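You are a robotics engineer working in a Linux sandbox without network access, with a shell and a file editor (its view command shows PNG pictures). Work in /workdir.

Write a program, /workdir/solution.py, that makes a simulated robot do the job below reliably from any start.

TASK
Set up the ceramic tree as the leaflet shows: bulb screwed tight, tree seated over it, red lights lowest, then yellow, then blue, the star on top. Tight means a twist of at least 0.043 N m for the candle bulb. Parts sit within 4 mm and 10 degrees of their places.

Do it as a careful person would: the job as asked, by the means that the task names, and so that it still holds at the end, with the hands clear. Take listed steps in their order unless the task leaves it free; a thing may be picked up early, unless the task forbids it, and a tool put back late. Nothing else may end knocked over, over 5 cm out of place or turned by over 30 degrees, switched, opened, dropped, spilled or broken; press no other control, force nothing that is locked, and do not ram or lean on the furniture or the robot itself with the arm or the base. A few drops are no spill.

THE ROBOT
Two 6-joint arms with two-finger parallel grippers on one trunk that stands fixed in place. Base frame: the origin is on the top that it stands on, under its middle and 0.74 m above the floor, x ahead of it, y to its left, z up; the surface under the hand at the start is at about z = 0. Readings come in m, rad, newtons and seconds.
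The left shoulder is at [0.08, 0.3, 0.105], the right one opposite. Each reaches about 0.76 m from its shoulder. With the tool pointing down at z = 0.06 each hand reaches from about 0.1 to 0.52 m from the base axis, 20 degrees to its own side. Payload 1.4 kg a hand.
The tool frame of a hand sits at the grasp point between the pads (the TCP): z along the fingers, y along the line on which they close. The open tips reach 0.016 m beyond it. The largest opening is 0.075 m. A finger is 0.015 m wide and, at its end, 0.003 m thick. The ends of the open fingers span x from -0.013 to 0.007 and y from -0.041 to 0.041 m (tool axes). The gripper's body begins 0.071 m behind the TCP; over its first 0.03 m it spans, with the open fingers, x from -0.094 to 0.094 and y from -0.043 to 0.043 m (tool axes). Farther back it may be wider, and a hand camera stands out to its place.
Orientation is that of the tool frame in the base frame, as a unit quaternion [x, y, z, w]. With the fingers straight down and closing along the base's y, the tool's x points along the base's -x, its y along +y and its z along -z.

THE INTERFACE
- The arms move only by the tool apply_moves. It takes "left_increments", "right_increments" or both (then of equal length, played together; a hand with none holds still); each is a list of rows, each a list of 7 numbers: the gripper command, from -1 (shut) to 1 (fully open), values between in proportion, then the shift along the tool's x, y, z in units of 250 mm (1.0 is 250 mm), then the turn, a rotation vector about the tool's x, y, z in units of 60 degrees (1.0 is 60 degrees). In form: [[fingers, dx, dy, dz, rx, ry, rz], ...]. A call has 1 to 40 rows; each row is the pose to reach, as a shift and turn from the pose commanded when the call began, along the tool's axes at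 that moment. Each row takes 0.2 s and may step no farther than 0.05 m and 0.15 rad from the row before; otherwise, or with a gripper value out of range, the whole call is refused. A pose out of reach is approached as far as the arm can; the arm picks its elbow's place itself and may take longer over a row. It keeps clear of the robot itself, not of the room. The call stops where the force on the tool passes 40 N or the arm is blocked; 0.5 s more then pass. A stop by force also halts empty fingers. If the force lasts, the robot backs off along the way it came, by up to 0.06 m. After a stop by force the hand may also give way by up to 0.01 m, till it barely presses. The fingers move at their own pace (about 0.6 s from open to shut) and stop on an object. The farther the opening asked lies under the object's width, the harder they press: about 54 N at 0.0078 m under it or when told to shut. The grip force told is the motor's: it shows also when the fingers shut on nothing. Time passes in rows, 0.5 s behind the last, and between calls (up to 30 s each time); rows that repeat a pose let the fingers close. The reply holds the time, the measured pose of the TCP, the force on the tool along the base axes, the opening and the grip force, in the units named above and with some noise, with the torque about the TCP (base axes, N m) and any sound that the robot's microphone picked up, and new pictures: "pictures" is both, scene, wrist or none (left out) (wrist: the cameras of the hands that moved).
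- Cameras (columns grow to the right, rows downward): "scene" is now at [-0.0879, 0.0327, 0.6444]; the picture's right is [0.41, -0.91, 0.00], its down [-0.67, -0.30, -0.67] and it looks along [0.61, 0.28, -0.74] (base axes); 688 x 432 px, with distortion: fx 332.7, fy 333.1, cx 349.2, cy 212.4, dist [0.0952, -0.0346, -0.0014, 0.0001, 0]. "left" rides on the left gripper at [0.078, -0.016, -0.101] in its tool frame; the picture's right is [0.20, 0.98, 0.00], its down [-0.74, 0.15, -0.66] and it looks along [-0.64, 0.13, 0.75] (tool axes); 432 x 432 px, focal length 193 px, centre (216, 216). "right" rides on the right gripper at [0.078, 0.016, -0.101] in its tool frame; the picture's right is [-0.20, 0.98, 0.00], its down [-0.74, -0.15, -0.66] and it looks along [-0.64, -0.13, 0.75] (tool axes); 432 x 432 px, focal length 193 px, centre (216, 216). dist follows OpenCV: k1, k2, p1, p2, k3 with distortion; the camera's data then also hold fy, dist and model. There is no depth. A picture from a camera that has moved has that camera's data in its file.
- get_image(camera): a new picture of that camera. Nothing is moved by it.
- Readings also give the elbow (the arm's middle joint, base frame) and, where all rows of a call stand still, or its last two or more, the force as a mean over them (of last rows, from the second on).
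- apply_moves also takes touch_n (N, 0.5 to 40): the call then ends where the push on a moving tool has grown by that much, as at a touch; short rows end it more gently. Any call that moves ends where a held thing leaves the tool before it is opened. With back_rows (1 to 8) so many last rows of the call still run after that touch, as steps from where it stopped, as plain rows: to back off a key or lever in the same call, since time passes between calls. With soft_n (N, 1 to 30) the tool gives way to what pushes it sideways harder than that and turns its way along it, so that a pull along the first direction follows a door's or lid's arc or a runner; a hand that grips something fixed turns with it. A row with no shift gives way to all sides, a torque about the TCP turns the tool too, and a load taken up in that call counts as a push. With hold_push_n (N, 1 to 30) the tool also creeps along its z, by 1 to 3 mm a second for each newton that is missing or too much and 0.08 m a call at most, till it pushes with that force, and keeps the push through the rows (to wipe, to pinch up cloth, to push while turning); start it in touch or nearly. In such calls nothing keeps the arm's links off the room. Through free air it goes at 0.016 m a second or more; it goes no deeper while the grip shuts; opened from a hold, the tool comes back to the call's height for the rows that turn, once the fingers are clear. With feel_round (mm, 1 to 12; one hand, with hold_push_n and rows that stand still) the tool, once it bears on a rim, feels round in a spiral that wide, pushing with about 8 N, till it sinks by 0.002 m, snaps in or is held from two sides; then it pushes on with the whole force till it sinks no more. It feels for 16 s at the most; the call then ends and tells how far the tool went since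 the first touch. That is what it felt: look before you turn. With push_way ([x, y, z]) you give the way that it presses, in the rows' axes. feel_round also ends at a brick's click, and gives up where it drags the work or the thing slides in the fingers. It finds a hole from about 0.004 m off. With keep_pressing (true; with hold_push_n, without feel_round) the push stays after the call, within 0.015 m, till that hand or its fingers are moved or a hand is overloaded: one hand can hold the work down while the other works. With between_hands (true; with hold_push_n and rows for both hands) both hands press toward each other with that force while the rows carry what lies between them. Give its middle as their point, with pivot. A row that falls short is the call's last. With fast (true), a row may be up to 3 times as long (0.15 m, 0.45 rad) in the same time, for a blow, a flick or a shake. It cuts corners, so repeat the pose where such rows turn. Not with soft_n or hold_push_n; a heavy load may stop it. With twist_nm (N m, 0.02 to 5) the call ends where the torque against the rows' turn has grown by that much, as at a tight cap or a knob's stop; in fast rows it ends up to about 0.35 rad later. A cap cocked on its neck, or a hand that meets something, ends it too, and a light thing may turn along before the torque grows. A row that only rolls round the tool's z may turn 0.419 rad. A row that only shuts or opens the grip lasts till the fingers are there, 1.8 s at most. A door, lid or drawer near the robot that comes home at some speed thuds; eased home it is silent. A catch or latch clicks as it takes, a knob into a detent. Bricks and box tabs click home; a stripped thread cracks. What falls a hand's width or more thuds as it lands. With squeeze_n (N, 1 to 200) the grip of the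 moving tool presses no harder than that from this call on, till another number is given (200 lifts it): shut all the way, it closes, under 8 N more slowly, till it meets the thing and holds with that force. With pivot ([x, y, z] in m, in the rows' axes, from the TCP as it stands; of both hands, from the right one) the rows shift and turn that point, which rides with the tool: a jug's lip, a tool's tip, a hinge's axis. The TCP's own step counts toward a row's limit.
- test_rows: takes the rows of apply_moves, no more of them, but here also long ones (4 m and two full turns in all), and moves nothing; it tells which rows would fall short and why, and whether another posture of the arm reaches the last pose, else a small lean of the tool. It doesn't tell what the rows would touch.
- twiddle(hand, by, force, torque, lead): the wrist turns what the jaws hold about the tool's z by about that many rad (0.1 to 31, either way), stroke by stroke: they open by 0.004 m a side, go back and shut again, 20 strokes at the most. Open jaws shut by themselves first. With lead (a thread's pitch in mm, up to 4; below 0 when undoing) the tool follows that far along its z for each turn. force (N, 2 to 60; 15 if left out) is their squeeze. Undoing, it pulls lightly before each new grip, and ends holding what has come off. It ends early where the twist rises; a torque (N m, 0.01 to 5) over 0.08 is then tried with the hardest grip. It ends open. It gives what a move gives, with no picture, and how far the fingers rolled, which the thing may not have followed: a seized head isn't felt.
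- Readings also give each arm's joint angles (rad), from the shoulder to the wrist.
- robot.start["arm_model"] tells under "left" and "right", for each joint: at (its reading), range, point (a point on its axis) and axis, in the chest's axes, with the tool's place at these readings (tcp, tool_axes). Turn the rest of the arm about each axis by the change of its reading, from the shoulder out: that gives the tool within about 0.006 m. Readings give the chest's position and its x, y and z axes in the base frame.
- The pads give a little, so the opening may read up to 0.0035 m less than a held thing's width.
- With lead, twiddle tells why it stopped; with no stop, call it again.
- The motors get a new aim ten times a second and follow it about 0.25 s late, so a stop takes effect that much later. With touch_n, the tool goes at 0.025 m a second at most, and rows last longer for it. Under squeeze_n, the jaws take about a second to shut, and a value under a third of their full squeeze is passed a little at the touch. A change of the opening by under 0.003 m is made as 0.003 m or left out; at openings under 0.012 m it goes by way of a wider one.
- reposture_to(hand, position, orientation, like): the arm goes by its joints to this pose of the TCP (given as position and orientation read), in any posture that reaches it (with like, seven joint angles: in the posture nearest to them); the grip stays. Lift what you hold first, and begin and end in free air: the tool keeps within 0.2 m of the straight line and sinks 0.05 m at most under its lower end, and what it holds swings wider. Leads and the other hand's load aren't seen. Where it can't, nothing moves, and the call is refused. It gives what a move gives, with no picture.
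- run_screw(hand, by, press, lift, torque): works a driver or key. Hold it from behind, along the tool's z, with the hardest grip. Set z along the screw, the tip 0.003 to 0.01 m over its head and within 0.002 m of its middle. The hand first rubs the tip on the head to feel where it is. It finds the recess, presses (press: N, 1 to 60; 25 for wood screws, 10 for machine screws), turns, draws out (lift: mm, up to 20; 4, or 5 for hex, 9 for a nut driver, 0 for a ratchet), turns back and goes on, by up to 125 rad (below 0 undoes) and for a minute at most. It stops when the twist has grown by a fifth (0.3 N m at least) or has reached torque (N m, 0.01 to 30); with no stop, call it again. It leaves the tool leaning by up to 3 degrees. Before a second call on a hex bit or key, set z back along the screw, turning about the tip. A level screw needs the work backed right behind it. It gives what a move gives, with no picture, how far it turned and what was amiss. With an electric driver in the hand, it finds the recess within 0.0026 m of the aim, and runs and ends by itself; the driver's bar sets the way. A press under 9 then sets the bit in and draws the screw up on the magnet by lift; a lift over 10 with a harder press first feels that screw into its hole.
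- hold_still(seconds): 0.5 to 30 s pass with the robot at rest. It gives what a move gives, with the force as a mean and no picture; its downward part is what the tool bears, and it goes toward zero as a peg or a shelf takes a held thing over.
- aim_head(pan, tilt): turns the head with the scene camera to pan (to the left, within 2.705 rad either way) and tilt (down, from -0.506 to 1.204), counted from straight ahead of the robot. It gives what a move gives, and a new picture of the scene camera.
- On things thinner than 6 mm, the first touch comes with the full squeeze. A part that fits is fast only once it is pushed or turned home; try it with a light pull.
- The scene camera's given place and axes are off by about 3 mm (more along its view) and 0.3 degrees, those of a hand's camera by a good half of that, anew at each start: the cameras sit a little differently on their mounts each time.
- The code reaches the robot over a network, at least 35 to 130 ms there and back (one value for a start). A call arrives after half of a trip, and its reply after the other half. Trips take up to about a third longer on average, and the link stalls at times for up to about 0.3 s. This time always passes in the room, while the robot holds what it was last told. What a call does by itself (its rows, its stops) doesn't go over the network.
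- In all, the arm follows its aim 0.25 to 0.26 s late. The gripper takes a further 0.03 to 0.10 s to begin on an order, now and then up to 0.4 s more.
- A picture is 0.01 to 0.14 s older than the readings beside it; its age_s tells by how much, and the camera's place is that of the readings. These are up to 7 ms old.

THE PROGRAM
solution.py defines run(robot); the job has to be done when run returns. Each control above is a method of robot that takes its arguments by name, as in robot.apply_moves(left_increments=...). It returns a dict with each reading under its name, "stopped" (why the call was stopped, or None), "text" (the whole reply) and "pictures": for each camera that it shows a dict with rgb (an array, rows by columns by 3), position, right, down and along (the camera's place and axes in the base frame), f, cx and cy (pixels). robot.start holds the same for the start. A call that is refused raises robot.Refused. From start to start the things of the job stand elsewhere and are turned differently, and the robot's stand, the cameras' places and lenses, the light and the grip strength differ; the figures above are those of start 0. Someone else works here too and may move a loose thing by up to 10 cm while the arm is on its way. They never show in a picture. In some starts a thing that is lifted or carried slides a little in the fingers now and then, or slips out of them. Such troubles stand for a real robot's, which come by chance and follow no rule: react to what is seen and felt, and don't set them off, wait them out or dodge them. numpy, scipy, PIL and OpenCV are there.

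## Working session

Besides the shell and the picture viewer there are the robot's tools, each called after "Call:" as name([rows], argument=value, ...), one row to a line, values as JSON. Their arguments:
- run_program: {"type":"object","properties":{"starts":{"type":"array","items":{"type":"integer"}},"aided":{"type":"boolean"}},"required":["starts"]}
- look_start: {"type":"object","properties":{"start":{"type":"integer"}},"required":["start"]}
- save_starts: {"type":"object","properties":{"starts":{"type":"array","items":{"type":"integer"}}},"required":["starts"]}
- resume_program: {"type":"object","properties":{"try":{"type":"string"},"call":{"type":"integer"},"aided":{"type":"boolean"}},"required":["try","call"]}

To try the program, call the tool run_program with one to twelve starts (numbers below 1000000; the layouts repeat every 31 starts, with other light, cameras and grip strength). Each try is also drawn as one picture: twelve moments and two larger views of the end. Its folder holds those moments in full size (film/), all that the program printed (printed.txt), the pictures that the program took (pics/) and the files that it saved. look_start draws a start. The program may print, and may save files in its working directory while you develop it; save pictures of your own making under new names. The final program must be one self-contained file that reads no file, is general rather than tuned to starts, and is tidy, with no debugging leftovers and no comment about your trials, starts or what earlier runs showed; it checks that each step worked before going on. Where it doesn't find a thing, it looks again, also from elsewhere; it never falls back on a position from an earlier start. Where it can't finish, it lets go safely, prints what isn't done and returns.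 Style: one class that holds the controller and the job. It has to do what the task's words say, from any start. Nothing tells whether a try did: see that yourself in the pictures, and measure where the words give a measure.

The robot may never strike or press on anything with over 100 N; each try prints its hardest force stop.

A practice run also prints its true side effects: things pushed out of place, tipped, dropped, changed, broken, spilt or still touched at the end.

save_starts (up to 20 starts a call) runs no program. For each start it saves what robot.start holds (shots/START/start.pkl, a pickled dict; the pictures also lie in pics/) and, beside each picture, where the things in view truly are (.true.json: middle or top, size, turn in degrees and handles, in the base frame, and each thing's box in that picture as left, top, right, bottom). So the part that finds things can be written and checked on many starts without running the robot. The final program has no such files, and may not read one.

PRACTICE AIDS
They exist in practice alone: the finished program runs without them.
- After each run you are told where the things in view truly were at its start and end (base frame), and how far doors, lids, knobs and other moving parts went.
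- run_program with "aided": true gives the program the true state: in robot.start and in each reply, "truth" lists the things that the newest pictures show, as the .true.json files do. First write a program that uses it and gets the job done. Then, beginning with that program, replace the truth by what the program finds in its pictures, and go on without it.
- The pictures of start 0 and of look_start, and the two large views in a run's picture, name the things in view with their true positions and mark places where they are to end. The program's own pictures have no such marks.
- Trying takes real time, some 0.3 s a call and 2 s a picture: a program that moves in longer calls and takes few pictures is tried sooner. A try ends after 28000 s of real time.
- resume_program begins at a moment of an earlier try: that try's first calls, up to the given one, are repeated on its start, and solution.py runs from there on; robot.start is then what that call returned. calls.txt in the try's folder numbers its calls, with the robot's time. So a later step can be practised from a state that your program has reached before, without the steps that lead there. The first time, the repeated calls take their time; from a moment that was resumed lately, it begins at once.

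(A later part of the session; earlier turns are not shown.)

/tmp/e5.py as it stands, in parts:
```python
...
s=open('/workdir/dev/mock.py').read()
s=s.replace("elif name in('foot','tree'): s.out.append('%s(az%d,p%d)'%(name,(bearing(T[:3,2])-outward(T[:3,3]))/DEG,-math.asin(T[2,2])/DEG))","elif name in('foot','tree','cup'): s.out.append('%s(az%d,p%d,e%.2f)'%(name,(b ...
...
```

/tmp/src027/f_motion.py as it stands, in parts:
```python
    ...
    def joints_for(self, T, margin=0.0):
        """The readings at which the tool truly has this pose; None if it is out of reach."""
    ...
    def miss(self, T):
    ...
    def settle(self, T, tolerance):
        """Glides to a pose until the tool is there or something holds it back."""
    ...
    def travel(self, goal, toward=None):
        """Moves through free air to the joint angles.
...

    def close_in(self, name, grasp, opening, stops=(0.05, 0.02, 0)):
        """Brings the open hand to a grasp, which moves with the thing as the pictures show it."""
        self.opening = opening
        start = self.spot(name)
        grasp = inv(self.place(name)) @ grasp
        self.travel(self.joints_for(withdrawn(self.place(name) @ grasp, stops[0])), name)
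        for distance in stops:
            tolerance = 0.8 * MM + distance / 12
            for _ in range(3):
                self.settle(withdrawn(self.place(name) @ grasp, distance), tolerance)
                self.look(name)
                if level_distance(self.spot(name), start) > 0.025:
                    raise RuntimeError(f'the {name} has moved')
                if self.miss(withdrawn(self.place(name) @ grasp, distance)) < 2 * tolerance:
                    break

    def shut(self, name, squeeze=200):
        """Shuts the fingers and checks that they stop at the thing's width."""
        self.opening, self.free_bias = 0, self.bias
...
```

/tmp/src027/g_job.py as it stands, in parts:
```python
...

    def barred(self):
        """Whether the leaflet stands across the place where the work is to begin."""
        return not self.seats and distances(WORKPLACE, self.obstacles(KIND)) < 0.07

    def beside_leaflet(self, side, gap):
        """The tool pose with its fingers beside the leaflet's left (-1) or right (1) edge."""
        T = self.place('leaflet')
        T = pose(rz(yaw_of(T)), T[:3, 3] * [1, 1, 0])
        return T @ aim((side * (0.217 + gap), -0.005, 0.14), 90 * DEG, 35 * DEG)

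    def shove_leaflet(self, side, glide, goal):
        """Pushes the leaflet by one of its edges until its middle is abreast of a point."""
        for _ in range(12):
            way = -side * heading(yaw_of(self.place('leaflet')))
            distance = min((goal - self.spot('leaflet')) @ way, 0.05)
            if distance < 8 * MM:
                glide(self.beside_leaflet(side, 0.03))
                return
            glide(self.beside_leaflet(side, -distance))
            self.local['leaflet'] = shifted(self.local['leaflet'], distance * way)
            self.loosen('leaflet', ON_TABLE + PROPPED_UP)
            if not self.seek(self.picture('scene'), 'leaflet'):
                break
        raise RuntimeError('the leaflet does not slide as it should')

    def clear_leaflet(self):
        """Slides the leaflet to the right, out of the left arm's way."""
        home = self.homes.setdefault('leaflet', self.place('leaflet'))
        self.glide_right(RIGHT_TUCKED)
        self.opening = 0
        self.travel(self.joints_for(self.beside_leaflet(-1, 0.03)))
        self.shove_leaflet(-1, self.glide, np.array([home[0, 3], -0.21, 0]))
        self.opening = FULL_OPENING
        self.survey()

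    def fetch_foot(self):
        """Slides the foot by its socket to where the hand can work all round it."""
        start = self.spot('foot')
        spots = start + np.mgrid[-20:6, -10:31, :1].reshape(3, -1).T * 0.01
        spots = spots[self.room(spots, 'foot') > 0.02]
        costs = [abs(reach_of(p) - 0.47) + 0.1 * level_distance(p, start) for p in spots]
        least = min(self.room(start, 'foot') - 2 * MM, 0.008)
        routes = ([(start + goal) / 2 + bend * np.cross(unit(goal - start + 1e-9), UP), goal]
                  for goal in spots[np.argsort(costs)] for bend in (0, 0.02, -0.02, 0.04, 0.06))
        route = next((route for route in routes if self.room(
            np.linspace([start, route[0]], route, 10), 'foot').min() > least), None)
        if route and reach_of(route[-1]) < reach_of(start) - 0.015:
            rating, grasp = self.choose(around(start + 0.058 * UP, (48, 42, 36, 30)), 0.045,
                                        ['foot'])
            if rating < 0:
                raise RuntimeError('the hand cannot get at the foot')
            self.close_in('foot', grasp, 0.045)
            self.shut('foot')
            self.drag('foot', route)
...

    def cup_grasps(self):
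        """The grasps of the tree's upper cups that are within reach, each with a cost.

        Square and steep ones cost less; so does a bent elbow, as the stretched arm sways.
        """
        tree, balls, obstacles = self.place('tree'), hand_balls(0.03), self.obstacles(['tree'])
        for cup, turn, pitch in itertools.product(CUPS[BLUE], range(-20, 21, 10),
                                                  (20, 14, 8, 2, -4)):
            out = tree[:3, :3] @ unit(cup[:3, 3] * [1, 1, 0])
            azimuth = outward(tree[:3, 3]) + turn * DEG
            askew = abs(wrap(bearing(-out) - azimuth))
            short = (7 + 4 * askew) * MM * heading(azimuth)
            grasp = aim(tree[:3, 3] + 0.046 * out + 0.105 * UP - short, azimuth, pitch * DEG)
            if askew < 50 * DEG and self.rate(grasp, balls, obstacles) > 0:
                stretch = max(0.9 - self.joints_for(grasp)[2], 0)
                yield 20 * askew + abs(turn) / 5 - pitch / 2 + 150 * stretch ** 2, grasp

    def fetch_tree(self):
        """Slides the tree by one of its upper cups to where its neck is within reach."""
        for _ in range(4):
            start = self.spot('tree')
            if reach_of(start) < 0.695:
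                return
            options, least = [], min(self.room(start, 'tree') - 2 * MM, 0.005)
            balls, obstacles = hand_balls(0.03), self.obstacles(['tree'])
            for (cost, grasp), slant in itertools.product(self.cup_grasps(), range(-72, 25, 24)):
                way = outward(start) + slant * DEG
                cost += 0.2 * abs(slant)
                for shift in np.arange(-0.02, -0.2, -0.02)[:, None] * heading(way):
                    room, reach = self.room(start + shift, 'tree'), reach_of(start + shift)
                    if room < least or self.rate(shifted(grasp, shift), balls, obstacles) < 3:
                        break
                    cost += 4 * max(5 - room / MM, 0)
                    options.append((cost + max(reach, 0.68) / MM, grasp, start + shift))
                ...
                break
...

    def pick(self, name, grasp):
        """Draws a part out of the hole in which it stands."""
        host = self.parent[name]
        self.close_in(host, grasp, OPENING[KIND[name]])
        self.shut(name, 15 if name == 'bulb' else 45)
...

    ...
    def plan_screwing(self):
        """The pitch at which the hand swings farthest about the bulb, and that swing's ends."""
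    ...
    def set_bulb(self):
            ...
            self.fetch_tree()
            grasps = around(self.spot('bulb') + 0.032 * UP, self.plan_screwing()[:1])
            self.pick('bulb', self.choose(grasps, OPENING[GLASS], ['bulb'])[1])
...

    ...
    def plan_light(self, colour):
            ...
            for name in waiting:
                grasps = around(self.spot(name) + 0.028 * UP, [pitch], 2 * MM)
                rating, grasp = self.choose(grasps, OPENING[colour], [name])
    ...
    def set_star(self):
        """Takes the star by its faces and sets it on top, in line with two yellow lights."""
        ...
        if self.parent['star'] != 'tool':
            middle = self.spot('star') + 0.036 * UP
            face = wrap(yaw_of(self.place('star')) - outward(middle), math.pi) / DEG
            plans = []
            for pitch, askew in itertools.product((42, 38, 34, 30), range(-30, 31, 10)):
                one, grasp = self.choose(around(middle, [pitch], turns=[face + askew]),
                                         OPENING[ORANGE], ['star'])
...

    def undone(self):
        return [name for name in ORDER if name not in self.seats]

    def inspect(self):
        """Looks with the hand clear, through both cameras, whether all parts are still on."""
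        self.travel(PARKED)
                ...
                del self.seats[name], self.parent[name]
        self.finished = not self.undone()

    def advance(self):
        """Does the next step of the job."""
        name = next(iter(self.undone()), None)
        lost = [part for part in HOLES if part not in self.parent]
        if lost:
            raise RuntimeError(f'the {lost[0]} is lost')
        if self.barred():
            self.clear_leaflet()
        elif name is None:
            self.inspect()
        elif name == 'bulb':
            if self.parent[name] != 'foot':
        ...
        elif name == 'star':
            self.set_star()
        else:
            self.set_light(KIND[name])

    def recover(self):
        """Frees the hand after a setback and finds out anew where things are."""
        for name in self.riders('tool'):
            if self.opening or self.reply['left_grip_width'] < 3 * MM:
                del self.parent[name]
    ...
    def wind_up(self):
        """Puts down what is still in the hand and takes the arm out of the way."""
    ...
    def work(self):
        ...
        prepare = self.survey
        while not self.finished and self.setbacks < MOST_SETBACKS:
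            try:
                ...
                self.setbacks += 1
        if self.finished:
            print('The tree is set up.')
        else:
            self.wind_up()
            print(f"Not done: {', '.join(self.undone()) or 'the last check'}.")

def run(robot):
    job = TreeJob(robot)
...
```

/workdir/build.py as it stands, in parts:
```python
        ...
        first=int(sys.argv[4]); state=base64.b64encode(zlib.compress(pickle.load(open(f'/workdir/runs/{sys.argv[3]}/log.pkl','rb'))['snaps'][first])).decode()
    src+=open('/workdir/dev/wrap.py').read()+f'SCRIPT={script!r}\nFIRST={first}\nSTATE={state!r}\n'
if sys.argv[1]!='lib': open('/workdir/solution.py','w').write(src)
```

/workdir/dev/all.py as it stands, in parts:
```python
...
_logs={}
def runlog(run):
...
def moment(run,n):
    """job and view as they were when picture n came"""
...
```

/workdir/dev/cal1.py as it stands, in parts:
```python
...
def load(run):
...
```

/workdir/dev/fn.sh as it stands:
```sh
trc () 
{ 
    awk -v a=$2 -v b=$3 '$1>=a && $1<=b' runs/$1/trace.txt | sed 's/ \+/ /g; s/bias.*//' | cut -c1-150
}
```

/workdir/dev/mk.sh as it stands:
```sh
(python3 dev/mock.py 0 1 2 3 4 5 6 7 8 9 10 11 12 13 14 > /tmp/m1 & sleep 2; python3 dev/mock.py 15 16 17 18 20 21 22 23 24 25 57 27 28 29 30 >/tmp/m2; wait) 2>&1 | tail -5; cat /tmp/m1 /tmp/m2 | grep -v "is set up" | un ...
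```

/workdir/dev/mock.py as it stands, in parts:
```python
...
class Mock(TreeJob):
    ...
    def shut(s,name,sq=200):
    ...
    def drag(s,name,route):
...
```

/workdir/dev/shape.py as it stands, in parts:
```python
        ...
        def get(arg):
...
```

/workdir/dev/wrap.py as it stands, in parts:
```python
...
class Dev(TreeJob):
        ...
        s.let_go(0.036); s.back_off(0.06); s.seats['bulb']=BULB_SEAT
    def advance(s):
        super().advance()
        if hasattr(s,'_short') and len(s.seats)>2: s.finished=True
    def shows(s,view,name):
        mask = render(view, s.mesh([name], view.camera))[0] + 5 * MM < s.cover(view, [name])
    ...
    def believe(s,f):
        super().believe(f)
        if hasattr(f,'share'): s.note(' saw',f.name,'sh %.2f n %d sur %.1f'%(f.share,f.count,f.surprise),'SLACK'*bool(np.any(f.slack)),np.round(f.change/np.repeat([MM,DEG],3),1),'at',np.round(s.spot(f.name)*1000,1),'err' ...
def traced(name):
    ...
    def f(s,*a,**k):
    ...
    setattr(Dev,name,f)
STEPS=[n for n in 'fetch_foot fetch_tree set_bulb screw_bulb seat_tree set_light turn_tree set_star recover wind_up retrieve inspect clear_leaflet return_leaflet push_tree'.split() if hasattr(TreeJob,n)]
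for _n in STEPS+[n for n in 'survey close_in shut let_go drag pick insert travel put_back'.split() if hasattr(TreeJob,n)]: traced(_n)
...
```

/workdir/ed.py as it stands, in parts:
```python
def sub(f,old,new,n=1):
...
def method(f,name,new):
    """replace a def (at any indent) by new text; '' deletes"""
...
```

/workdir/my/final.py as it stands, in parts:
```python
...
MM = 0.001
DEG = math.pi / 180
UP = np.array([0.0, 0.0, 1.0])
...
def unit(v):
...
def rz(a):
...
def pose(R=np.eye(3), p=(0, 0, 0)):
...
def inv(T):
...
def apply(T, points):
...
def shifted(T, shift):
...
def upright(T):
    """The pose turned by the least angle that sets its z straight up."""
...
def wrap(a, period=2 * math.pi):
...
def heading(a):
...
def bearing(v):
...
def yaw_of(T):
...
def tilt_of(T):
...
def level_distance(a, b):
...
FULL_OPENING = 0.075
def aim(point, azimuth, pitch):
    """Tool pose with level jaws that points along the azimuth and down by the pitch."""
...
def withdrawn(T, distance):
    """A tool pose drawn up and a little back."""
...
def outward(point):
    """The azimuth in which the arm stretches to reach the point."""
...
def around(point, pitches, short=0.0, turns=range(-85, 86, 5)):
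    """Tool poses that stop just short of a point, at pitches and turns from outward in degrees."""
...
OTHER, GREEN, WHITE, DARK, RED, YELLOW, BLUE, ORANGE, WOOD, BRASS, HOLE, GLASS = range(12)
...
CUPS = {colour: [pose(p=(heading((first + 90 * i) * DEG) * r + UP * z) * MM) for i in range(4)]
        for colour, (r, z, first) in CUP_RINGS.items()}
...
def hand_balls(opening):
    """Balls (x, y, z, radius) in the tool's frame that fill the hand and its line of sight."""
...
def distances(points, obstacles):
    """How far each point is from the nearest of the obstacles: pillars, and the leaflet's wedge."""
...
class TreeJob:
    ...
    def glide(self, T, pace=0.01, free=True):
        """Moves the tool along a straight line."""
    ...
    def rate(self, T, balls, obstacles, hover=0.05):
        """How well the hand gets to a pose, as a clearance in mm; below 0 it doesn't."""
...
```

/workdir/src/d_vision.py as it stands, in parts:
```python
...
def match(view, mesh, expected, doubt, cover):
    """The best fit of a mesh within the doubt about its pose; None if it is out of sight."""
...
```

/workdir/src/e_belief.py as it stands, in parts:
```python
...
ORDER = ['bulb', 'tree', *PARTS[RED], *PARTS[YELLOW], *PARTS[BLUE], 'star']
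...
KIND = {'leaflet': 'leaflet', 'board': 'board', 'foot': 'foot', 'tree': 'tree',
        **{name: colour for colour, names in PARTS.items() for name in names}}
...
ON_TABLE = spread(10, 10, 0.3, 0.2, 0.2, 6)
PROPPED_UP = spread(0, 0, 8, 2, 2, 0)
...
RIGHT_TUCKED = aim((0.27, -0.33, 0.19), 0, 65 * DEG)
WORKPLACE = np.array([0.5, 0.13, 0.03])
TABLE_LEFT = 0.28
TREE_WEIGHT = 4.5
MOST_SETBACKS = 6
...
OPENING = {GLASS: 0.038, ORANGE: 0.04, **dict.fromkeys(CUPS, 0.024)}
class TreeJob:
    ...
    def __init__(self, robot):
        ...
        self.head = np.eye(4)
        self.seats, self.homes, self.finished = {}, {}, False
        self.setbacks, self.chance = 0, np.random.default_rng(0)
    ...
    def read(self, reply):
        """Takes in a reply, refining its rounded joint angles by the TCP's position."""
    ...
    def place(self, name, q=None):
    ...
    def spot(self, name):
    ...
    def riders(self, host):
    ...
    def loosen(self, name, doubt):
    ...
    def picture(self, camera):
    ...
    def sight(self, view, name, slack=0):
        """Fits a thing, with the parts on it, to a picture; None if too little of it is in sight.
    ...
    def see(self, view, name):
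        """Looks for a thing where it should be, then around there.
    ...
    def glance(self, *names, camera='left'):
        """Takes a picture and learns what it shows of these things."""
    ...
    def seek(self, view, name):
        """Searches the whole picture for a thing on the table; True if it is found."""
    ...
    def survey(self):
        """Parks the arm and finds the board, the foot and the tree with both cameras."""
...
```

```bash
cd /workdir; cat > /tmp/e3.py <<'E'
from ed import *
method('e_belief.py','look','''
    def look(self, *names, also=()):
        """Takes a picture with the hand's camera, in which the named things have to show."""
        for name, seen in zip(names, self.glance(*names, *also)):
            if not seen:
                raise RuntimeError(f'the {name} is not seen where it should be')
''')
method('f_motion.py','close_in','''
    def close_in(self, name, grasp, opening, stops=(0.05, 0.02, 0)):
        """Brings the open hand to a grasp, which moves with the thing as the pictures show it."""
        self.opening = opening
        host, start = self.parent[name] or name, self.place(name)
        grasp = inv(self.place(host)) @ grasp
        self.travel(self.joints_for(withdrawn(self.place(host) @ grasp, stops[0])), host)
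        for distance in stops:
            tolerance = 0.8 * MM + distance / 12
            for _ in range(3):
                self.settle(withdrawn(self.place(host) @ grasp, distance), tolerance)
                self.look(host, also={name} - {host})
                change = inv(start) @ self.place(name)
                if np.linalg.norm(change[:2, 3]) > 0.025 or tilt_of(change) > 10 * DEG:
                    raise RuntimeError(f'the {name} stands otherwise than expected')
                if self.miss(withdrawn(self.place(host) @ grasp, distance)) < 2 * tolerance:
                    break
''')
sub('g_job.py',"self.close_in(host, grasp, OPENING[KIND[name]])","self.close_in(name, grasp, OPENING[KIND[name]])")
E
PYTHONPATH=/workdir python3 /tmp/e3.py; cat > /tmp/fp.py <<'E'
exec(open('/workdir/dev/all.py').read())
import re,collections
np.set_printoptions(precision=1,suppress=True)
S=collections.defaultdict(list)
for d in sorted(glob.glob('/workdir/runs/027_*'))[int(sys.argv[1])::2]:
    run=os.path.basename(d); part=None
    for l in open(d+'/trace.txt'):
        m=re.match(r'(\d+) > pick (.*) t=',l)
        if m: part=m[2]
        if '> shut' in l or 'SETBACK' in l: part=None
        if part and 'saw board' in l:
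            n=int(l.split()[0]); j,v=moment(run,n); j.see(v,'board'); a=j.place(part); t0=apply(inv(j.place('tool'))@a,[0,0,0.02]); f=j.sight(v,part)
            r=j.see(v,part); c=inv(a)@j.place(part); t1=apply(inv(j.place('tool'))@j.place(part),[0,0,0.02])
            S[part.split()[0]].append((f.share if f else np.nan,r is True,np.linalg.norm(t1-t0)*1000))
            if tilt_of(c)>2*DEG: print(run,n,part,'%.2f'%f.share,round(tilt_of(c)/DEG),(t1-t0)*1000)
    _logs.clear()
for k,a in S.items():
    a=np.array(a); print(k,len(a),'share',np.nanpercentile(a[:,0],[0,5,50]).round(2).tolist(),'seen',a[:,1].mean().round(2),'shift',np.percentile(a[:,2],[50,95,100]).round(2).tolist())
E
(python3 /tmp/fp.py 0 > /tmp/fp0.txt 2>&1 &  sleep 2; python3 /tmp/fp.py 1 > /tmp/fp1.txt 2>&1; wait); cat /tmp/fp0.txt /tmp/fp1.txt
```

```text
bulb 18 share [0.8, 0.83, 0.88] seen 1.0 shift [0.31, 0.59, 0.63]
red 72 share [0.75, 0.85, 0.94] seen 1.0 shift [0.2, 0.49, 0.6]
yellow 72 share [0.74, 0.8, 0.88] seen 0.99 shift [0.14, 0.43, 0.91]
blue 72 share [0.85, 0.88, 0.95] seen 1.0 shift [0.18, 0.37, 0.59]
star 18 share [0.61, 0.62, 0.73] seen 1.0 shift [0.16, 0.47, 0.73]
bulb 18 share [0.78, 0.8, 0.88] seen 1.0 shift [0.28, 0.58, 0.63]
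red 73 share [0.82, 0.86, 0.95] seen 1.0 shift [0.19, 0.38, 0.4]
yellow 72 share [0.75, 0.79, 0.87] seen 1.0 shift [0.15, 0.34, 0.4]
blue 74 share [0.87, 0.88, 0.95] seen 1.0 shift [0.17, 0.32, 0.39]
star 18 share [0.61, 0.63, 0.72] seen 1.0 shift [0.32, 0.42, 0.46]
```

```bash
cd /workdir; cat > /tmp/e4.py <<'E'
from ed import *
G='g_job.py'
method(G,'barred','''
    def barred(self):
        """Whether the leaflet stands across the place where the arm works."""
        return distances(WORKPLACE, self.obstacles(KIND)) < 0.07
''')
method(G,'beside_leaflet','''
    def at_leaflet(self, side, gap, depth=0.0):
        """The tool pose with its fingers beside the leaflet's left (-1) or right (1) edge."""
        T = self.place('leaflet')
        T = pose(rz(yaw_of(T)), T[:3, 3] * [1, 1, 0])
        return T @ aim((side * (0.217 + gap), depth - 0.005, 0.14), 90 * DEG, 35 * DEG)
''')
sub(G,'self.beside_leaflet(side, 0.03)','self.at_leaflet(side, 0.025)')
sub(G,'self.beside_leaflet(side, -distance)','self.at_leaflet(side, -distance)')
method(G,'clear_leaflet','''
    def clear_leaflet(self):
        """Slides the leaflet to the right, after nudging its left end back from the board."""
        home = self.homes.setdefault('leaflet', self.place('leaflet'))
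        self.glide_right(RIGHT_TUCKED)
        self.opening = 0
        self.travel(self.joints_for(self.at_leaflet(-1, -0.03, -0.07)))
        for gap, depth in ((-0.03, -0.005), (-0.03, -0.04), (0.03, -0.04)):
            self.glide(self.at_leaflet(-1, gap, depth), 0.005)
        self.track_leaflet()
        self.glide(self.at_leaflet(-1, 0.025))
        self.shove_leaflet(-1, self.glide, np.array([home[0, 3], LEAFLET_ASIDE, 0]))
        self.opening = FULL_OPENING
        self.survey()

    def return_leaflet(self):
        """Slides the leaflet back to its place, with the right hand."""
        home = self.homes['leaflet'][:3, 3]
        for depth in (-0.07, 0):
            self.glide_right(self.at_leaflet(1, 0.025, depth))
        self.shove_leaflet(1, self.glide_right, home)
        self.glide_right(self.at_leaflet(1, 0.025, -0.07))
        self.glide_right(RIGHT_TUCKED)
        self.track_leaflet()
        if level_distance(self.spot('leaflet'), home) > 0.045:
            raise RuntimeError('the leaflet is not back in its place')
        del self.homes['leaflet']
''')
sub(G,'''            self.loosen('leaflet', ON_TABLE + PROPPED_UP)
            if not self.seek(self.picture('scene'), 'leaflet'):
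                break
''','''            self.track_leaflet()
''')
sub(G,'''    def shove_leaflet(''','''    def track_leaflet(self):
        self.loosen('leaflet', ON_TABLE + PROPPED_UP)
        if not self.seek(self.picture('scene'), 'leaflet'):
            raise RuntimeError('the leaflet is not found')

    def shove_leaflet(''')
method(G,'cup_grasps','''
    def cup_grasps(self, colour, height, pitches):
        """The grasps of a ring of the tree's cups that are within reach, each with a cost.

        Square and steep ones cost less; so does a bent elbow, as the stretched arm sways.
        """
        tree, balls = self.place('tree'), hand_balls(0.03)
        obstacles = self.obstacles(['tree', *self.riders('tree')])
        for cup, turn, pitch in itertools.product(CUPS[colour], range(-20, 21, 10), pitches):
            out = tree[:3, :3] @ unit(cup[:3, 3] * [1, 1, 0])
            azimuth = outward(tree[:3, 3]) + turn * DEG
            askew = abs(wrap(bearing(-out) - azimuth))
            offset = out + height * UP - (7 + 4 * askew) * heading(azimuth)
            grasp = aim((tree @ cup)[:3, 3] + offset * MM, azimuth, pitch * DEG)
            if askew < 50 * DEG and self.rate(grasp, balls, obstacles) > 0:
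                stretch = max(0.9 - self.joints_for(grasp)[2], 0)
                yield 20 * askew + abs(turn) / 5 - pitch / 2 + 150 * stretch ** 2, grasp
''')
sub(G,'''            for (cost, grasp), slant in itertools.product(self.cup_grasps(), range(-72, 25, 24)):
''','''            grasps = self.cup_grasps(BLUE, 5, (20, 14, 8, 2, -4))
            for (cost, grasp), slant in itertools.product(grasps, range(-72, 25, 24)):
''')
sub(G,'''    def pick(self, name, grasp):''','''    def make_way(self):
        """Slides the finished tree by one of its lowest cups to behind the leaflet's place."""
        home, start = self.homes['leaflet'], self.spot('tree')
        back = heading(yaw_of(home) + math.pi / 2)
        distance = 0.2 - (start - home[:3, 3]) @ back
        if distance > 0.01:
            _, grasp = min(self.cup_grasps(RED, 11, (40, 34)), key=lambda option: option[0])
            self.close_in('tree', grasp, 0.03)
            self.shut('cup')
            self.drag('tree', [start + distance * back])

    def grasps(self, name, height, *choices, **more):
        """Tool poses round a part at a height over its tip, which lean as it does."""
        T = self.place(name)
        return [T @ inv(upright(T)) @ U for U in around(T[:3, 3] + height * UP, *choices, **more)]

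    def pick(self, name, grasp):''')
sub(G,"around(self.spot('bulb') + 0.032 * UP, self.plan_screwing()[:1])","self.grasps('bulb', 0.032, self.plan_screwing()[:1])")
sub(G,"around(self.spot(name) + 0.028 * UP, [pitch], 2 * MM)","self.grasps(name, 0.028, [pitch], 2 * MM)")
sub(G,'''            middle = self.spot('star') + 0.036 * UP
            face = wrap(yaw_of(self.place('star')) - outward(middle), math.pi) / DEG
''','''            face = wrap(yaw_of(self.place('star')) - outward(self.spot('star')), math.pi) / DEG
''')
sub(G,"around(middle, [pitch], turns=[face + askew]),","self.grasps('star', 0.036, [pitch], 0, [face + askew]),")
sub(G,"def grasps(self, name, height, *choices, **more):","def grasps(self, name, height, *choices):")
sub(G,", *choices, **more)]",", *choices)]")
method(G,'undone','''
    def undone(self):
        return ([name for name in ORDER if name not in self.seats]
                + ['last look'] * (not self.inspected) + ['leaflet'] * ('leaflet' in self.homes))
''')
sub(G,"        self.finished = not self.undone()\n","        self.inspected = all(name in self.seats for name in ORDER)\n")
sub(G,'''        name = next(iter(self.undone()), None)
''','''        name = self.undone()[0]
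''')
sub(G,'''        if self.barred():
            self.clear_leaflet()
        elif name is None:
            self.inspect()
        elif name == 'bulb':''','''        if name == 'bulb' and self.barred():
            self.clear_leaflet()
        elif name == 'bulb':''')
sub(G,'''            self.set_star()
        else:''','''            self.set_star()
        elif name == 'last look':
            if 'leaflet' in self.homes:
                self.make_way()
            self.inspect()
        elif name == 'leaflet':
            self.return_leaflet()
        else:''')
sub(G,"while not self.finished and","while self.undone() and")
sub(G,'''        if self.finished:
            print('The tree is set up.')
        else:
            self.wind_up()
            print(f"Not done: {', '.join(self.undone()) or 'the last check'}.")

''','''        if self.undone():
            self.wind_up()
            print(f"Not done: {', '.join(self.undone())}.")
        else:
            print('The tree is set up.')


''')
sub('e_belief.py',"self.seats, self.homes, self.finished = {}, {}, False","self.seats, self.homes, self.inspected = {}, {}, False")
sub('e_belief.py',"TABLE_LEFT = 0.28\n","LEAFLET_ASIDE = -0.19\nTABLE_LEFT = 0.28\n")
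sub('dev/wrap.py','''    def advance(s):
        super().advance()
        if hasattr(s,'_short') and len(s.seats)>2: s.finished=True
''','''    def undone(s):
        return [] if hasattr(s,'_short') and len(s.seats)>2 else super().undone()
''')
sub('dev/wrap.py','push_tree','make_way')
sub('dev/mock.py','''    def advance(s):
        super().advance(); s.finished|='SHORT' in os.environ and 'tree' in s.seats
''','''    def undone(s):
        return [] if 'SHORT' in os.environ and 'tree' in s.seats else super().undone()
    def glide_right(s,T): s.out.append('R%s'%np.round(T[:2,3],3))
''')
E
PYTHONPATH=/workdir python3 /tmp/e4.py; python3 - <<'E'
import pickle,numpy as np
print(pickle.load(open('/workdir/my/leaf.pkl','rb'))[19].round(3))
E
ALL=1 python3 dev/mock.py 19; sed -n 1,8p runs/026_start50/calls.txt | cut -c1-200
```

```text
[[-0.089  0.996 -0.002  0.472]
 [-0.996 -0.089 -0.005  0.025]
 [-0.005  0.001  1.     0.   ]
 [ 0.     0.     0.     1.   ]]
The tree is set up.
19 R[ 0.27 -0.33] foot(az-44,p29,e1.16) r0.597>0.470 cup(az-11,p19,e0.80) r0.756>0.676 screw58:119 screw58:119 tree(az0,p19,e0.94) r4/42 r4/42 r1/42  T-72 r1/42 y4/46 y4/46 y1/54  T54 y2/50 b4/50 b4/50 b2/42 b1/42 star0,42 cup(az-27,p40,e2.20) r0.470>0.646 R[ 0.36 -0.42] R[ 0.43 -0.43] R[ 0.43 -0.35] R[ 0.44 -0.3 ] R[ 0.44 -0.26] R[ 0.45 -0.2 ] R[ 0.45 -0.19] R[ 0.45 -0.22] R[ 0.38 -0.21] R[ 0.27 -0.33] [0.68 0.12] 403 236 29s
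1 2.8 s apply_moves
2 4.0 s aim_head
3 7.8 s aim_head
4 11.0 s aim_head
5 13.6 s apply_moves
6 20.2 s apply_moves
7 23.6 s apply_moves
8 26.6 s apply_moves
```

```bash
cd /workdir; cat >> dev/fn.sh <<'E'
tilts () { python3 - "$@" <<'P'
import sys
exec(open('/workdir/dev/all.py').read())
R=runlog(sys.argv[1]); last={}
for n,(c,k,r) in enumerate(R['log'],1+R['first']):
    if not int(sys.argv[2])<=n<=int(sys.argv[3]): continue
    o=['%s %s y%d t%d'%(x['name'].split()[-1],[round(1000*v) for v in x['centre']],x['yaw'],x['tilt']) for x in r.get('truth') or [] if x['name'] in('tree leaflet','tree foot','peg light board') or x['tilt']>3]
    o=[x for x in o if x not in last]; last.update(dict.fromkeys(o))
    if o: print(n,*o,sep=' | ')
P
}
E
./build.py dev "s.survey(); s.clear_leaflet()"
```

```text
(no output)
```

Call:
run_program(starts=[50,81,112], aided=true)

```text
start 50: the program ran to its end; ended at 72 s after 28 calls; force stops 0; side effects: none; picture: runs/029_start50/film.png
truly, at the start (base frame, m): tree foot middle [0.592, 0.029, 0.027], turned -178.0 degrees; glazed tree middle [0.764, 0.024, 0.094], turned 177.0 degrees; peg light middle [0.313, 0.165, 0.022], turned -130.0 degrees; peg light middle [0.329, 0.111, 0.022], turned -129.0 degrees; peg light middle [0.346, 0.056, 0.022], turned -133.0 degrees; peg light middle [0.256, 0.059, 0.022], turned -114.0 degrees; peg light middle [0.38, 0.125, 0.025], turned -127.0 degrees; peg light middle [0.289, 0.128, 0.026], turned -126.0 degrees; peg light middle [0.31, 0.075, 0.022], turned -130.0 degrees; peg light middle [0.327, 0.021, 0.022], turned -138.0 degrees; peg light middle [0.348, 0.146, 0.022], turned -130.0 degrees; peg light middle [0.365, 0.091, 0.022], turned -130.0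 degrees; peg light middle [0.272, 0.093, 0.024], turned -129.0 degrees; peg light middle [0.291, 0.04, 0.022], turned -129.0 degrees; tree star middle [0.302, -0.016, 0.035], turned -125.0 degrees; candle bulb middle [0.243, 0.015, 0.029], turned -128.0 degrees
truly, at the end (base frame, m): tree foot middle [0.592, 0.029, 0.027], turned -178.0 degrees; glazed tree middle [0.764, 0.024, 0.094], turned 177.0 degrees; peg light middle [0.313, 0.165, 0.022], turned -130.0 degrees; peg light middle [0.329, 0.111, 0.022], turned -129.0 degrees; peg light middle [0.346, 0.056, 0.022], turned -133.0 degrees; peg light middle [0.256, 0.059, 0.022], turned -114.0 degrees; peg light middle [0.379, 0.125, 0.026], turned -137.0 degrees; peg light middle [0.289, 0.128, 0.026], turned -126.0 degrees; peg light middle [0.31, 0.075, 0.022], turned -130.0 degrees; peg light middle [0.327, 0.021, 0.022], turned -138.0 degrees; peg light middle [0.348, 0.146, 0.022], turned -130.0 degrees; peg light middle [0.364, 0.091, 0.022], turned -131.0 degrees; peg light middle [0.276, 0.094, 0.022], turned -129.0 degrees; peg light middle [0.291, 0.04, 0.022], turned -129.0 degrees; tree star middle [0.302, -0.016, 0.035], turned -125.0 degrees; candle bulb middle [0.243, 0.015, 0.029], turned -127.0 degrees

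calls 28 pics 14 cpu 15

start 81: the program ran to its end; ended at 73 s after 30 calls; force stops 0; side effects: none; picture: runs/029_start81/film.png
truly, at the start (base frame, m): tree foot middle [0.592, 0.029, 0.027], turned -178.0 degrees; glazed tree middle [0.764, 0.024, 0.094], turned 177.0 degrees; peg light middle [0.313, 0.165, 0.022], turned -130.0 degrees; peg light middle [0.329, 0.111, 0.022], turned -129.0 degrees; peg light middle [0.346, 0.056, 0.022], turned -133.0 degrees; peg light middle [0.256, 0.059, 0.022], turned -114.0 degrees; peg light middle [0.38, 0.125, 0.025], turned -127.0 degrees; peg light middle [0.289, 0.128, 0.026], turned -126.0 degrees; peg light middle [0.31, 0.075, 0.022], turned -130.0 degrees; peg light middle [0.327, 0.021, 0.022], turned -138.0 degrees; peg light middle [0.348, 0.146, 0.022], turned -130.0 degrees; peg light middle [0.365, 0.091, 0.022], turned -130.0 degrees; peg light middle [0.272, 0.093, 0.024], turned -129.0 degrees; peg light middle [0.291, 0.04, 0.022], turned -129.0 degrees; tree star middle [0.302, -0.016, 0.035], turned -125.0 degrees; candle bulb middle [0.243, 0.015, 0.029], turned -128.0 degrees
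truly, at the end (base frame, m): tree foot middle [0.592, 0.029, 0.027], turned -178.0 degrees; glazed tree middle [0.764, 0.024, 0.094], turned 177.0 degrees; peg light middle [0.313, 0.165, 0.022], turned -130.0 degrees; peg light middle [0.329, 0.111, 0.022], turned -129.0 degrees; peg light middle [0.344, 0.056, 0.023], turned -134.0 degrees; peg light middle [0.256, 0.059, 0.022], turned -114.0 degrees; peg light middle [0.378, 0.126, 0.027], turned -151.0 degrees; peg light middle [0.289, 0.128, 0.026], turned -126.0 degrees; peg light middle [0.31, 0.075, 0.022], turned -130.0 degrees; peg light middle [0.327, 0.021, 0.022], turned -138.0 degrees; peg light middle [0.348, 0.146, 0.022], turned -130.0 degrees; peg light middle [0.364, 0.091, 0.022], turned -132.0 degrees; peg light middle [0.276, 0.094, 0.022], turned -129.0 degrees; peg light middle [0.291, 0.04, 0.022], turned -129.0 degrees; tree star middle [0.302, -0.016, 0.035], turned -125.0 degrees; candle bulb middle [0.243, 0.015, 0.029], turned -127.0 degrees

calls 30 pics 15 cpu 13

start 112: the program ran to its end; ended at 76 s after 30 calls; force stops 0; side effects: none; picture: runs/029_start112/film.png
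truly, at the start (base frame, m): tree foot middle [0.592, 0.029, 0.027], turned -178.0 degrees; glazed tree middle [0.764, 0.024, 0.094], turned 177.0 degrees; peg light middle [0.313, 0.165, 0.022], turned -130.0 degrees; peg light middle [0.329, 0.111, 0.022], turned -129.0 degrees; peg light middle [0.346, 0.056, 0.022], turned -133.0 degrees; peg light middle [0.256, 0.059, 0.022], turned -114.0 degrees; peg light middle [0.38, 0.125, 0.025], turned -127.0 degrees; peg light middle [0.289, 0.128, 0.026], turned -126.0 degrees; peg light middle [0.31, 0.075, 0.022], turned -130.0 degrees; peg light middle [0.327, 0.021, 0.022], turned -138.0 degrees; peg light middle [0.348, 0.146, 0.022], turned -130.0 degrees; peg light middle [0.365, 0.091, 0.022], turned -130.0 degrees; peg light middle [0.272, 0.093, 0.024], turned -129.0 degrees; peg light middle [0.291, 0.04, 0.022], turned -129.0 degrees; tree star middle [0.302, -0.016, 0.035], turned -125.0 degrees; candle bulb middle [0.243, 0.015, 0.029], turned -128.0 degrees
truly, at the end (base frame, m): tree foot middle [0.592, 0.029, 0.027], turned -178.0 degrees; glazed tree middle [0.764, 0.024, 0.094], turned 177.0 degrees; peg light middle [0.313, 0.165, 0.022], turned -130.0 degrees; peg light middle [0.329, 0.111, 0.022], turned -129.0 degrees; peg light middle [0.346, 0.056, 0.022], turned -133.0 degrees; peg light middle [0.256, 0.059, 0.022], turned -114.0 degrees; peg light middle [0.37, 0.141, 0.022], turned -31.0 degrees; peg light middle [0.289, 0.128, 0.026], turned -126.0 degrees; peg light middle [0.31, 0.075, 0.022], turned -130.0 degrees; peg light middle [0.327, 0.021, 0.022], turned -138.0 degrees; peg light middle [0.348, 0.146, 0.022], turned -130.0 degrees; peg light middle [0.365, 0.091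, 0.022], turned -153.0 degrees; peg light middle [0.276, 0.094, 0.022], turned -129.0 degrees; peg light middle [0.291, 0.04, 0.022], turned -129.0 degrees; tree star middle [0.302, -0.016, 0.035], turned -125.0 degrees; candle bulb middle [0.243, 0.015, 0.029], turned -127.0 degrees

calls 30 pics 15 cpu 16
```

```bash
cd /workdir; . dev/fn.sh; for s in 50 81 112; do echo == $s; tilts 029_start$s 6 40; done; trc 029_start112 4 30 | grep -v "sight\|foot\|tree" | cut -c1-110
```

```text
== 50
6 | foot [592, 29, 27] y-178 t0 | light [380, 125, 25] y-127 t21 | light [289, 128, 26] y-126 t27 | light [272, 93, 24] y-129 t15
8 | light [380, 125, 25] y-127 t20
19 | light [379, 125, 26] y-137 t22
== 81
6 | foot [592, 29, 27] y-178 t0 | light [380, 125, 25] y-127 t21 | light [289, 128, 26] y-126 t27 | light [272, 93, 24] y-129 t15
8 | light [380, 125, 25] y-127 t20
19 | light [377, 126, 27] y-152 t29 | light [363, 91, 23] y-130 t6
20 | light [363, 91, 23] y-130 t5
21 | light [377, 126, 27] y-151 t28
25 | light [378, 126, 27] y-151 t28
26 | light [344, 56, 23] y-134 t6
== 112
6 | foot [592, 29, 27] y-178 t0 | light [380, 125, 25] y-127 t21 | light [289, 128, 26] y-126 t27 | light [272, 93, 24] y-129 t15
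8 | light [380, 125, 25] y-127 t20
19 | light [367, 136, 22] y-31 t90 | light [362, 91, 23] y-151 t12
20 | light [367, 137, 22] y-31 t90
21 | light [368, 139, 22] y-31 t90
25 | light [369, 140, 22] y-31 t90
26 | light [370, 141, 22] y-31 t90 | light [289, 128, 26] y-126 t26
4 saw leaflet sh 0.78 n 477 sur 0.8 [-0.2 -0.5 1.8 0.1 0.1 0.1] at [485.6 31.9 8. ] err
5 saw board sh 0.67 n 509 sur 0.9 [-5.8 6.4 2.3 0.7 -0.6 1.9] at [307.1 68.3 -0. ] err
5 > clear_leaflet t=14
6 > travel t=21
7 move 12 by [150.4 -55.1 -59.4] err [ 1.6 0.2 -1.3] 
8 move 17 by [66.5 -2.2 -1.2] err [ 4.1 -0.4 4.7] 
9 move 10 by [-30.8 0.9 4.6] err [-3.7 0.8 -2. ] 
10 move 16 by [-1.5 61. -2.3] err [-0.5 0.9 0.7] 
11 saw leaflet sh 0.64 n 490 sur 4.5 SLACK [-15.2 7.6 -4.8 7. -4.9 -18.3] at [493.3 47.4 6. ] err
12 move 16 by [124.3 -4.6 0.8] err [-0.2 0.6 -3.5] 
13 move 11 by [-26.9 -69.7 -3.1] err [-8.2 -9.8 -8.5] 
14 saw leaflet sh 0.93 n 461 sur 1.7 [-4.6 -5.8 15.2 0.1 -0.1 -1.4] at [471. 7.5 17.5] err
15 move 9 by [-26.4 -51.2 -8.3] err [-4.6 -4.5 -4.4] 
16 saw leaflet sh 0.96 n 477 sur 1.6 [-4. 0.3 2.8 -2.5 1.6 2.9] at [453.3 -34.9 20. ] err
17 move 9 by [-30.4 -44.4 -4.1] err [-0.1 -0.7 4.6] 
18 saw leaflet sh 0.91 n 427 sur 2.0 [ 3.7 -3.1 -6.1 -3.5 0.3 4.9] at [432.8 -84.3 14. ] err
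19 move 9 by [-32.5 -45.4 5.8] err [2.5 0. 1.9] 
20 saw leaflet sh 0.85 n 448 sur 2.1 [-3.4 -4.5 -2. -3.9 1.4 2. ] at [ 416.9 -128.1 11.7] err
21 move 8 by [-18.2 -38.4 2.2] err [ 1.7 -3.5 -2. ] 
22 saw leaflet sh 0.82 n 438 sur 1.1 [-10.3 3. -2.3 -0.5 -0.4 0.7] at [ 412. -162.7 10.5] err
23 move 4 by [ 1.9 -4.5 -2. ] err [ 1.5 -0.8 -1. ] 
24 saw leaflet sh 0.82 n 438 sur 0.7 [-7.1 1.5 -0.7 0.2 -0.1 -0.1] at [ 412.5 -167.2 10.4] err
25 move 7 by [ 9.8 30.4 -1.1] err [3.4 6.7 7.6] 
25 > survey t=64
25 > travel t=64
26 move 15 by [-187.1 212.7 66. ] err [-0.4 4.2 2.7] 
27 saw leaflet sh 0.77 n 503 sur 2.6 [-10.9 1.8 10.5 3.8 1.9 1.8] at [ 412.2 -171.2 7.7] err
27 saw board sh 0.77 n 463 sur 1.2 [-2. 2.7 -5.7 0. -0. 0.1] at [307.2 67.9 -0. ] err
28 saw leaflet sh 0.78 n 516 sur 1.1 [-0.9 -1.7 3.6 0.4 0.2 0.1] at [ 412.2 -169.8 11. ] err
29 saw leaflet sh 0.79 n 487 sur 0.5 [-0.3 -0.7 1.3 0.1 -0. 0. ] at [ 412. -169.6 11.3] err
30 saw board sh 0.67 n 531 sur 0.6 [-0.4 0.6 -0.1 0. -0.2 0.1] at [307.7 68.5 -0. ] err
```

```bash
cd /workdir; ls runs/029_start112/film; python3 - <<'E'
import cv2,glob,numpy as np
fs=sorted(glob.glob('/workdir/runs/029_start112/film/*'))
ims=[cv2.imread(f) for f in fs]; print([i.shape for i in ims][:2])
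E
python3 dev/ov.py 029_start112 2 600 5 11 13 30
```

```text
00_0s.png
01_8s.png
02_12s.png
03_28s.png
04_36s.png
05_44s.png
06_48s.png
07_55s.png
08_61s.png
09_68s.png
10_72s.png
11_76s.png
[(400, 640, 3), (400, 640, 3)]
```

View /workdir/my/m.jpg

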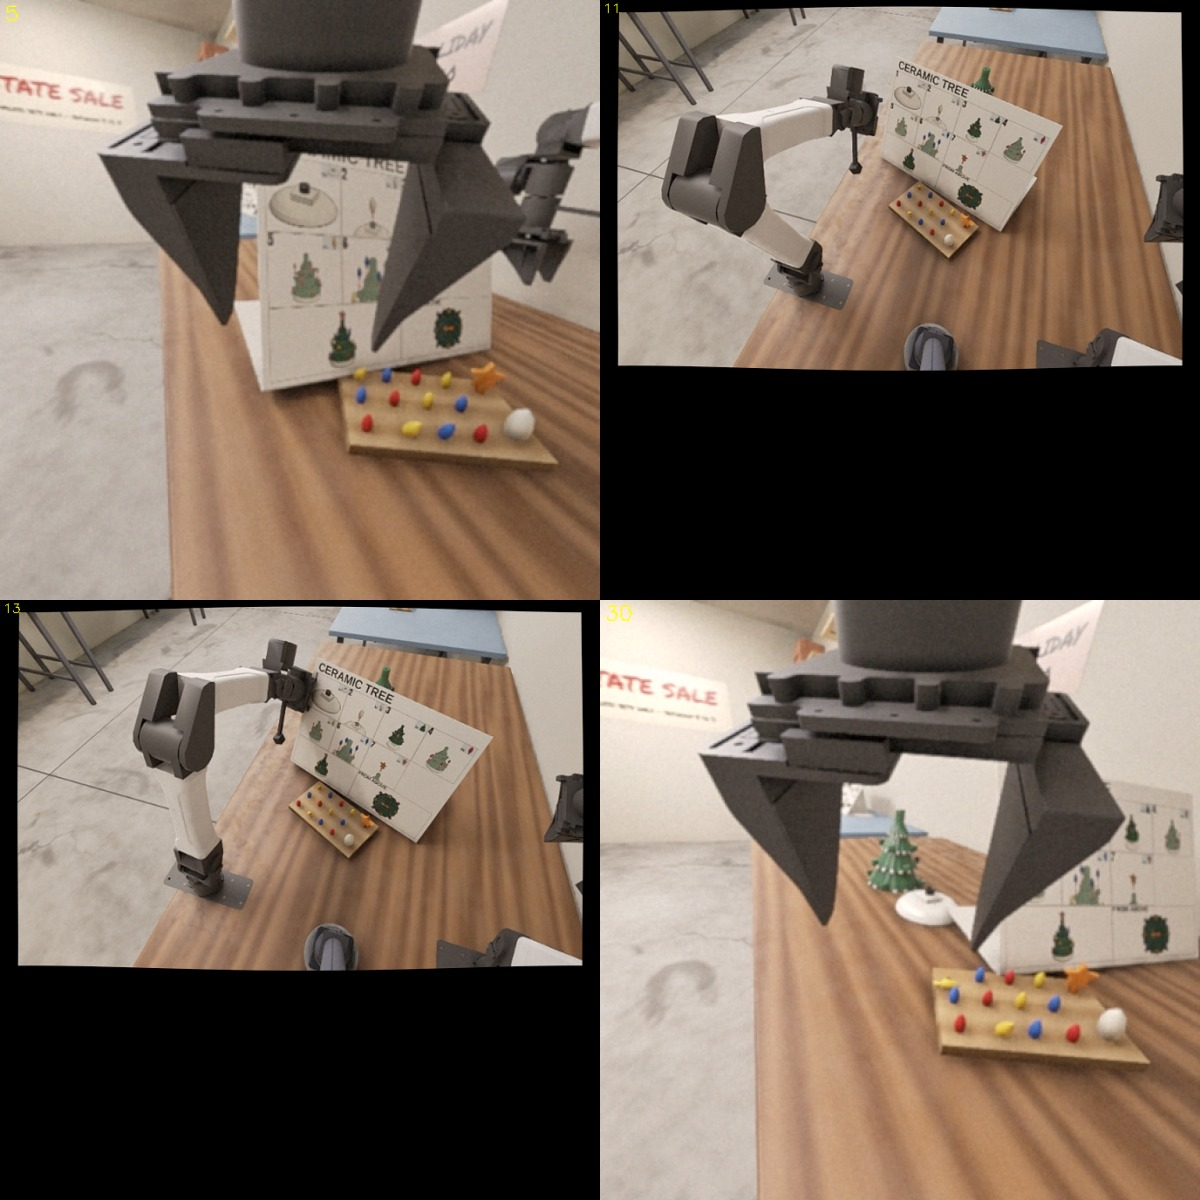

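```bash
cd /workdir; cat > /tmp/e5.py <<'E'
from ed import *
G='g_job.py'
method(G,'at_leaflet','''
    def at_leaflet(self, side, gap, depth=0.0):
        """The tool pose with its fingers beside the leaflet's left (-1) or right (1) edge."""
        T = self.place('leaflet')
        point = apply(T, (side * (0.217 + gap), depth - 0.005, 0.135))
        return aim(point, yaw_of(T) + 90 * DEG, 35 * DEG)
''')
method(G,'shove_leaflet','''
    def shove_leaflet(self, side, glide, goal):
        """Pushes the leaflet by one of its edges until its middle is abreast of a point."""
        way, T = unit((goal - self.spot('leaflet')) * [1, 1, 0]), self.at_leaflet(side, 0)
        for depth in (-0.06, 0):
            glide(self.at_leaflet(side, 0.025, depth))
        while (distance := min((goal - self.spot('leaflet')) @ way, 0.05)) > 8 * MM:
            if level_distance(T[:3, 3], self.at_leaflet(side, 0)[:3, 3]) > 0.045:
                raise RuntimeError('the leaflet does not slide as it should')
            T = shifted(T, distance * way)
            glide(T)
            self.local['leaflet'] = shifted(self.local['leaflet'], distance * way)
            self.track_leaflet()
        glide(shifted(T, -0.03 * way - 0.05 * T[:3, 2]))
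''')
method(G,'clear_leaflet','''
    def clear_leaflet(self):
        """Slides the leaflet to the right, after nudging its left end back from the board."""
        self.homes.setdefault('leaflet', self.place('leaflet'))
        self.glide_right(RIGHT_TUCKED)
        self.opening = 0
        self.travel(self.joints_for(self.at_leaflet(-1, -0.03, -0.06)))
        for depth in (0, -0.04):
            self.glide(self.at_leaflet(-1, -0.03, depth), 0.005)
        self.track_leaflet()
        start, way = self.spot('leaflet'), heading(yaw_of(self.place('leaflet')) + 5 * DEG)
        self.shove_leaflet(-1, self.glide, start + way * (LEAFLET_ASIDE - start[1]) / way[1])
        self.opening = FULL_OPENING
        self.survey()
''')
sub(G,'''        for depth in (-0.07, 0):
            self.glide_right(self.at_leaflet(1, 0.025, depth))
''','')
sub(G,'''        self.glide_right(self.at_leaflet(1, 0.025, -0.07))
''','')
sub('dev/wrap.py',"'at',np.round(s.spot(f.name)*1000,1),","'at',np.round(s.spot(f.name)*1000,1),'yaw%d'%(yaw_of(s.place(f.name))/DEG) if f.name=='leaflet' else '',")
E
PYTHONPATH=/workdir python3 /tmp/e5.py; python3 -V; ./build.py dev "s.survey(); s.clear_leaflet()"
```

```text
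Python 3.13.15
```

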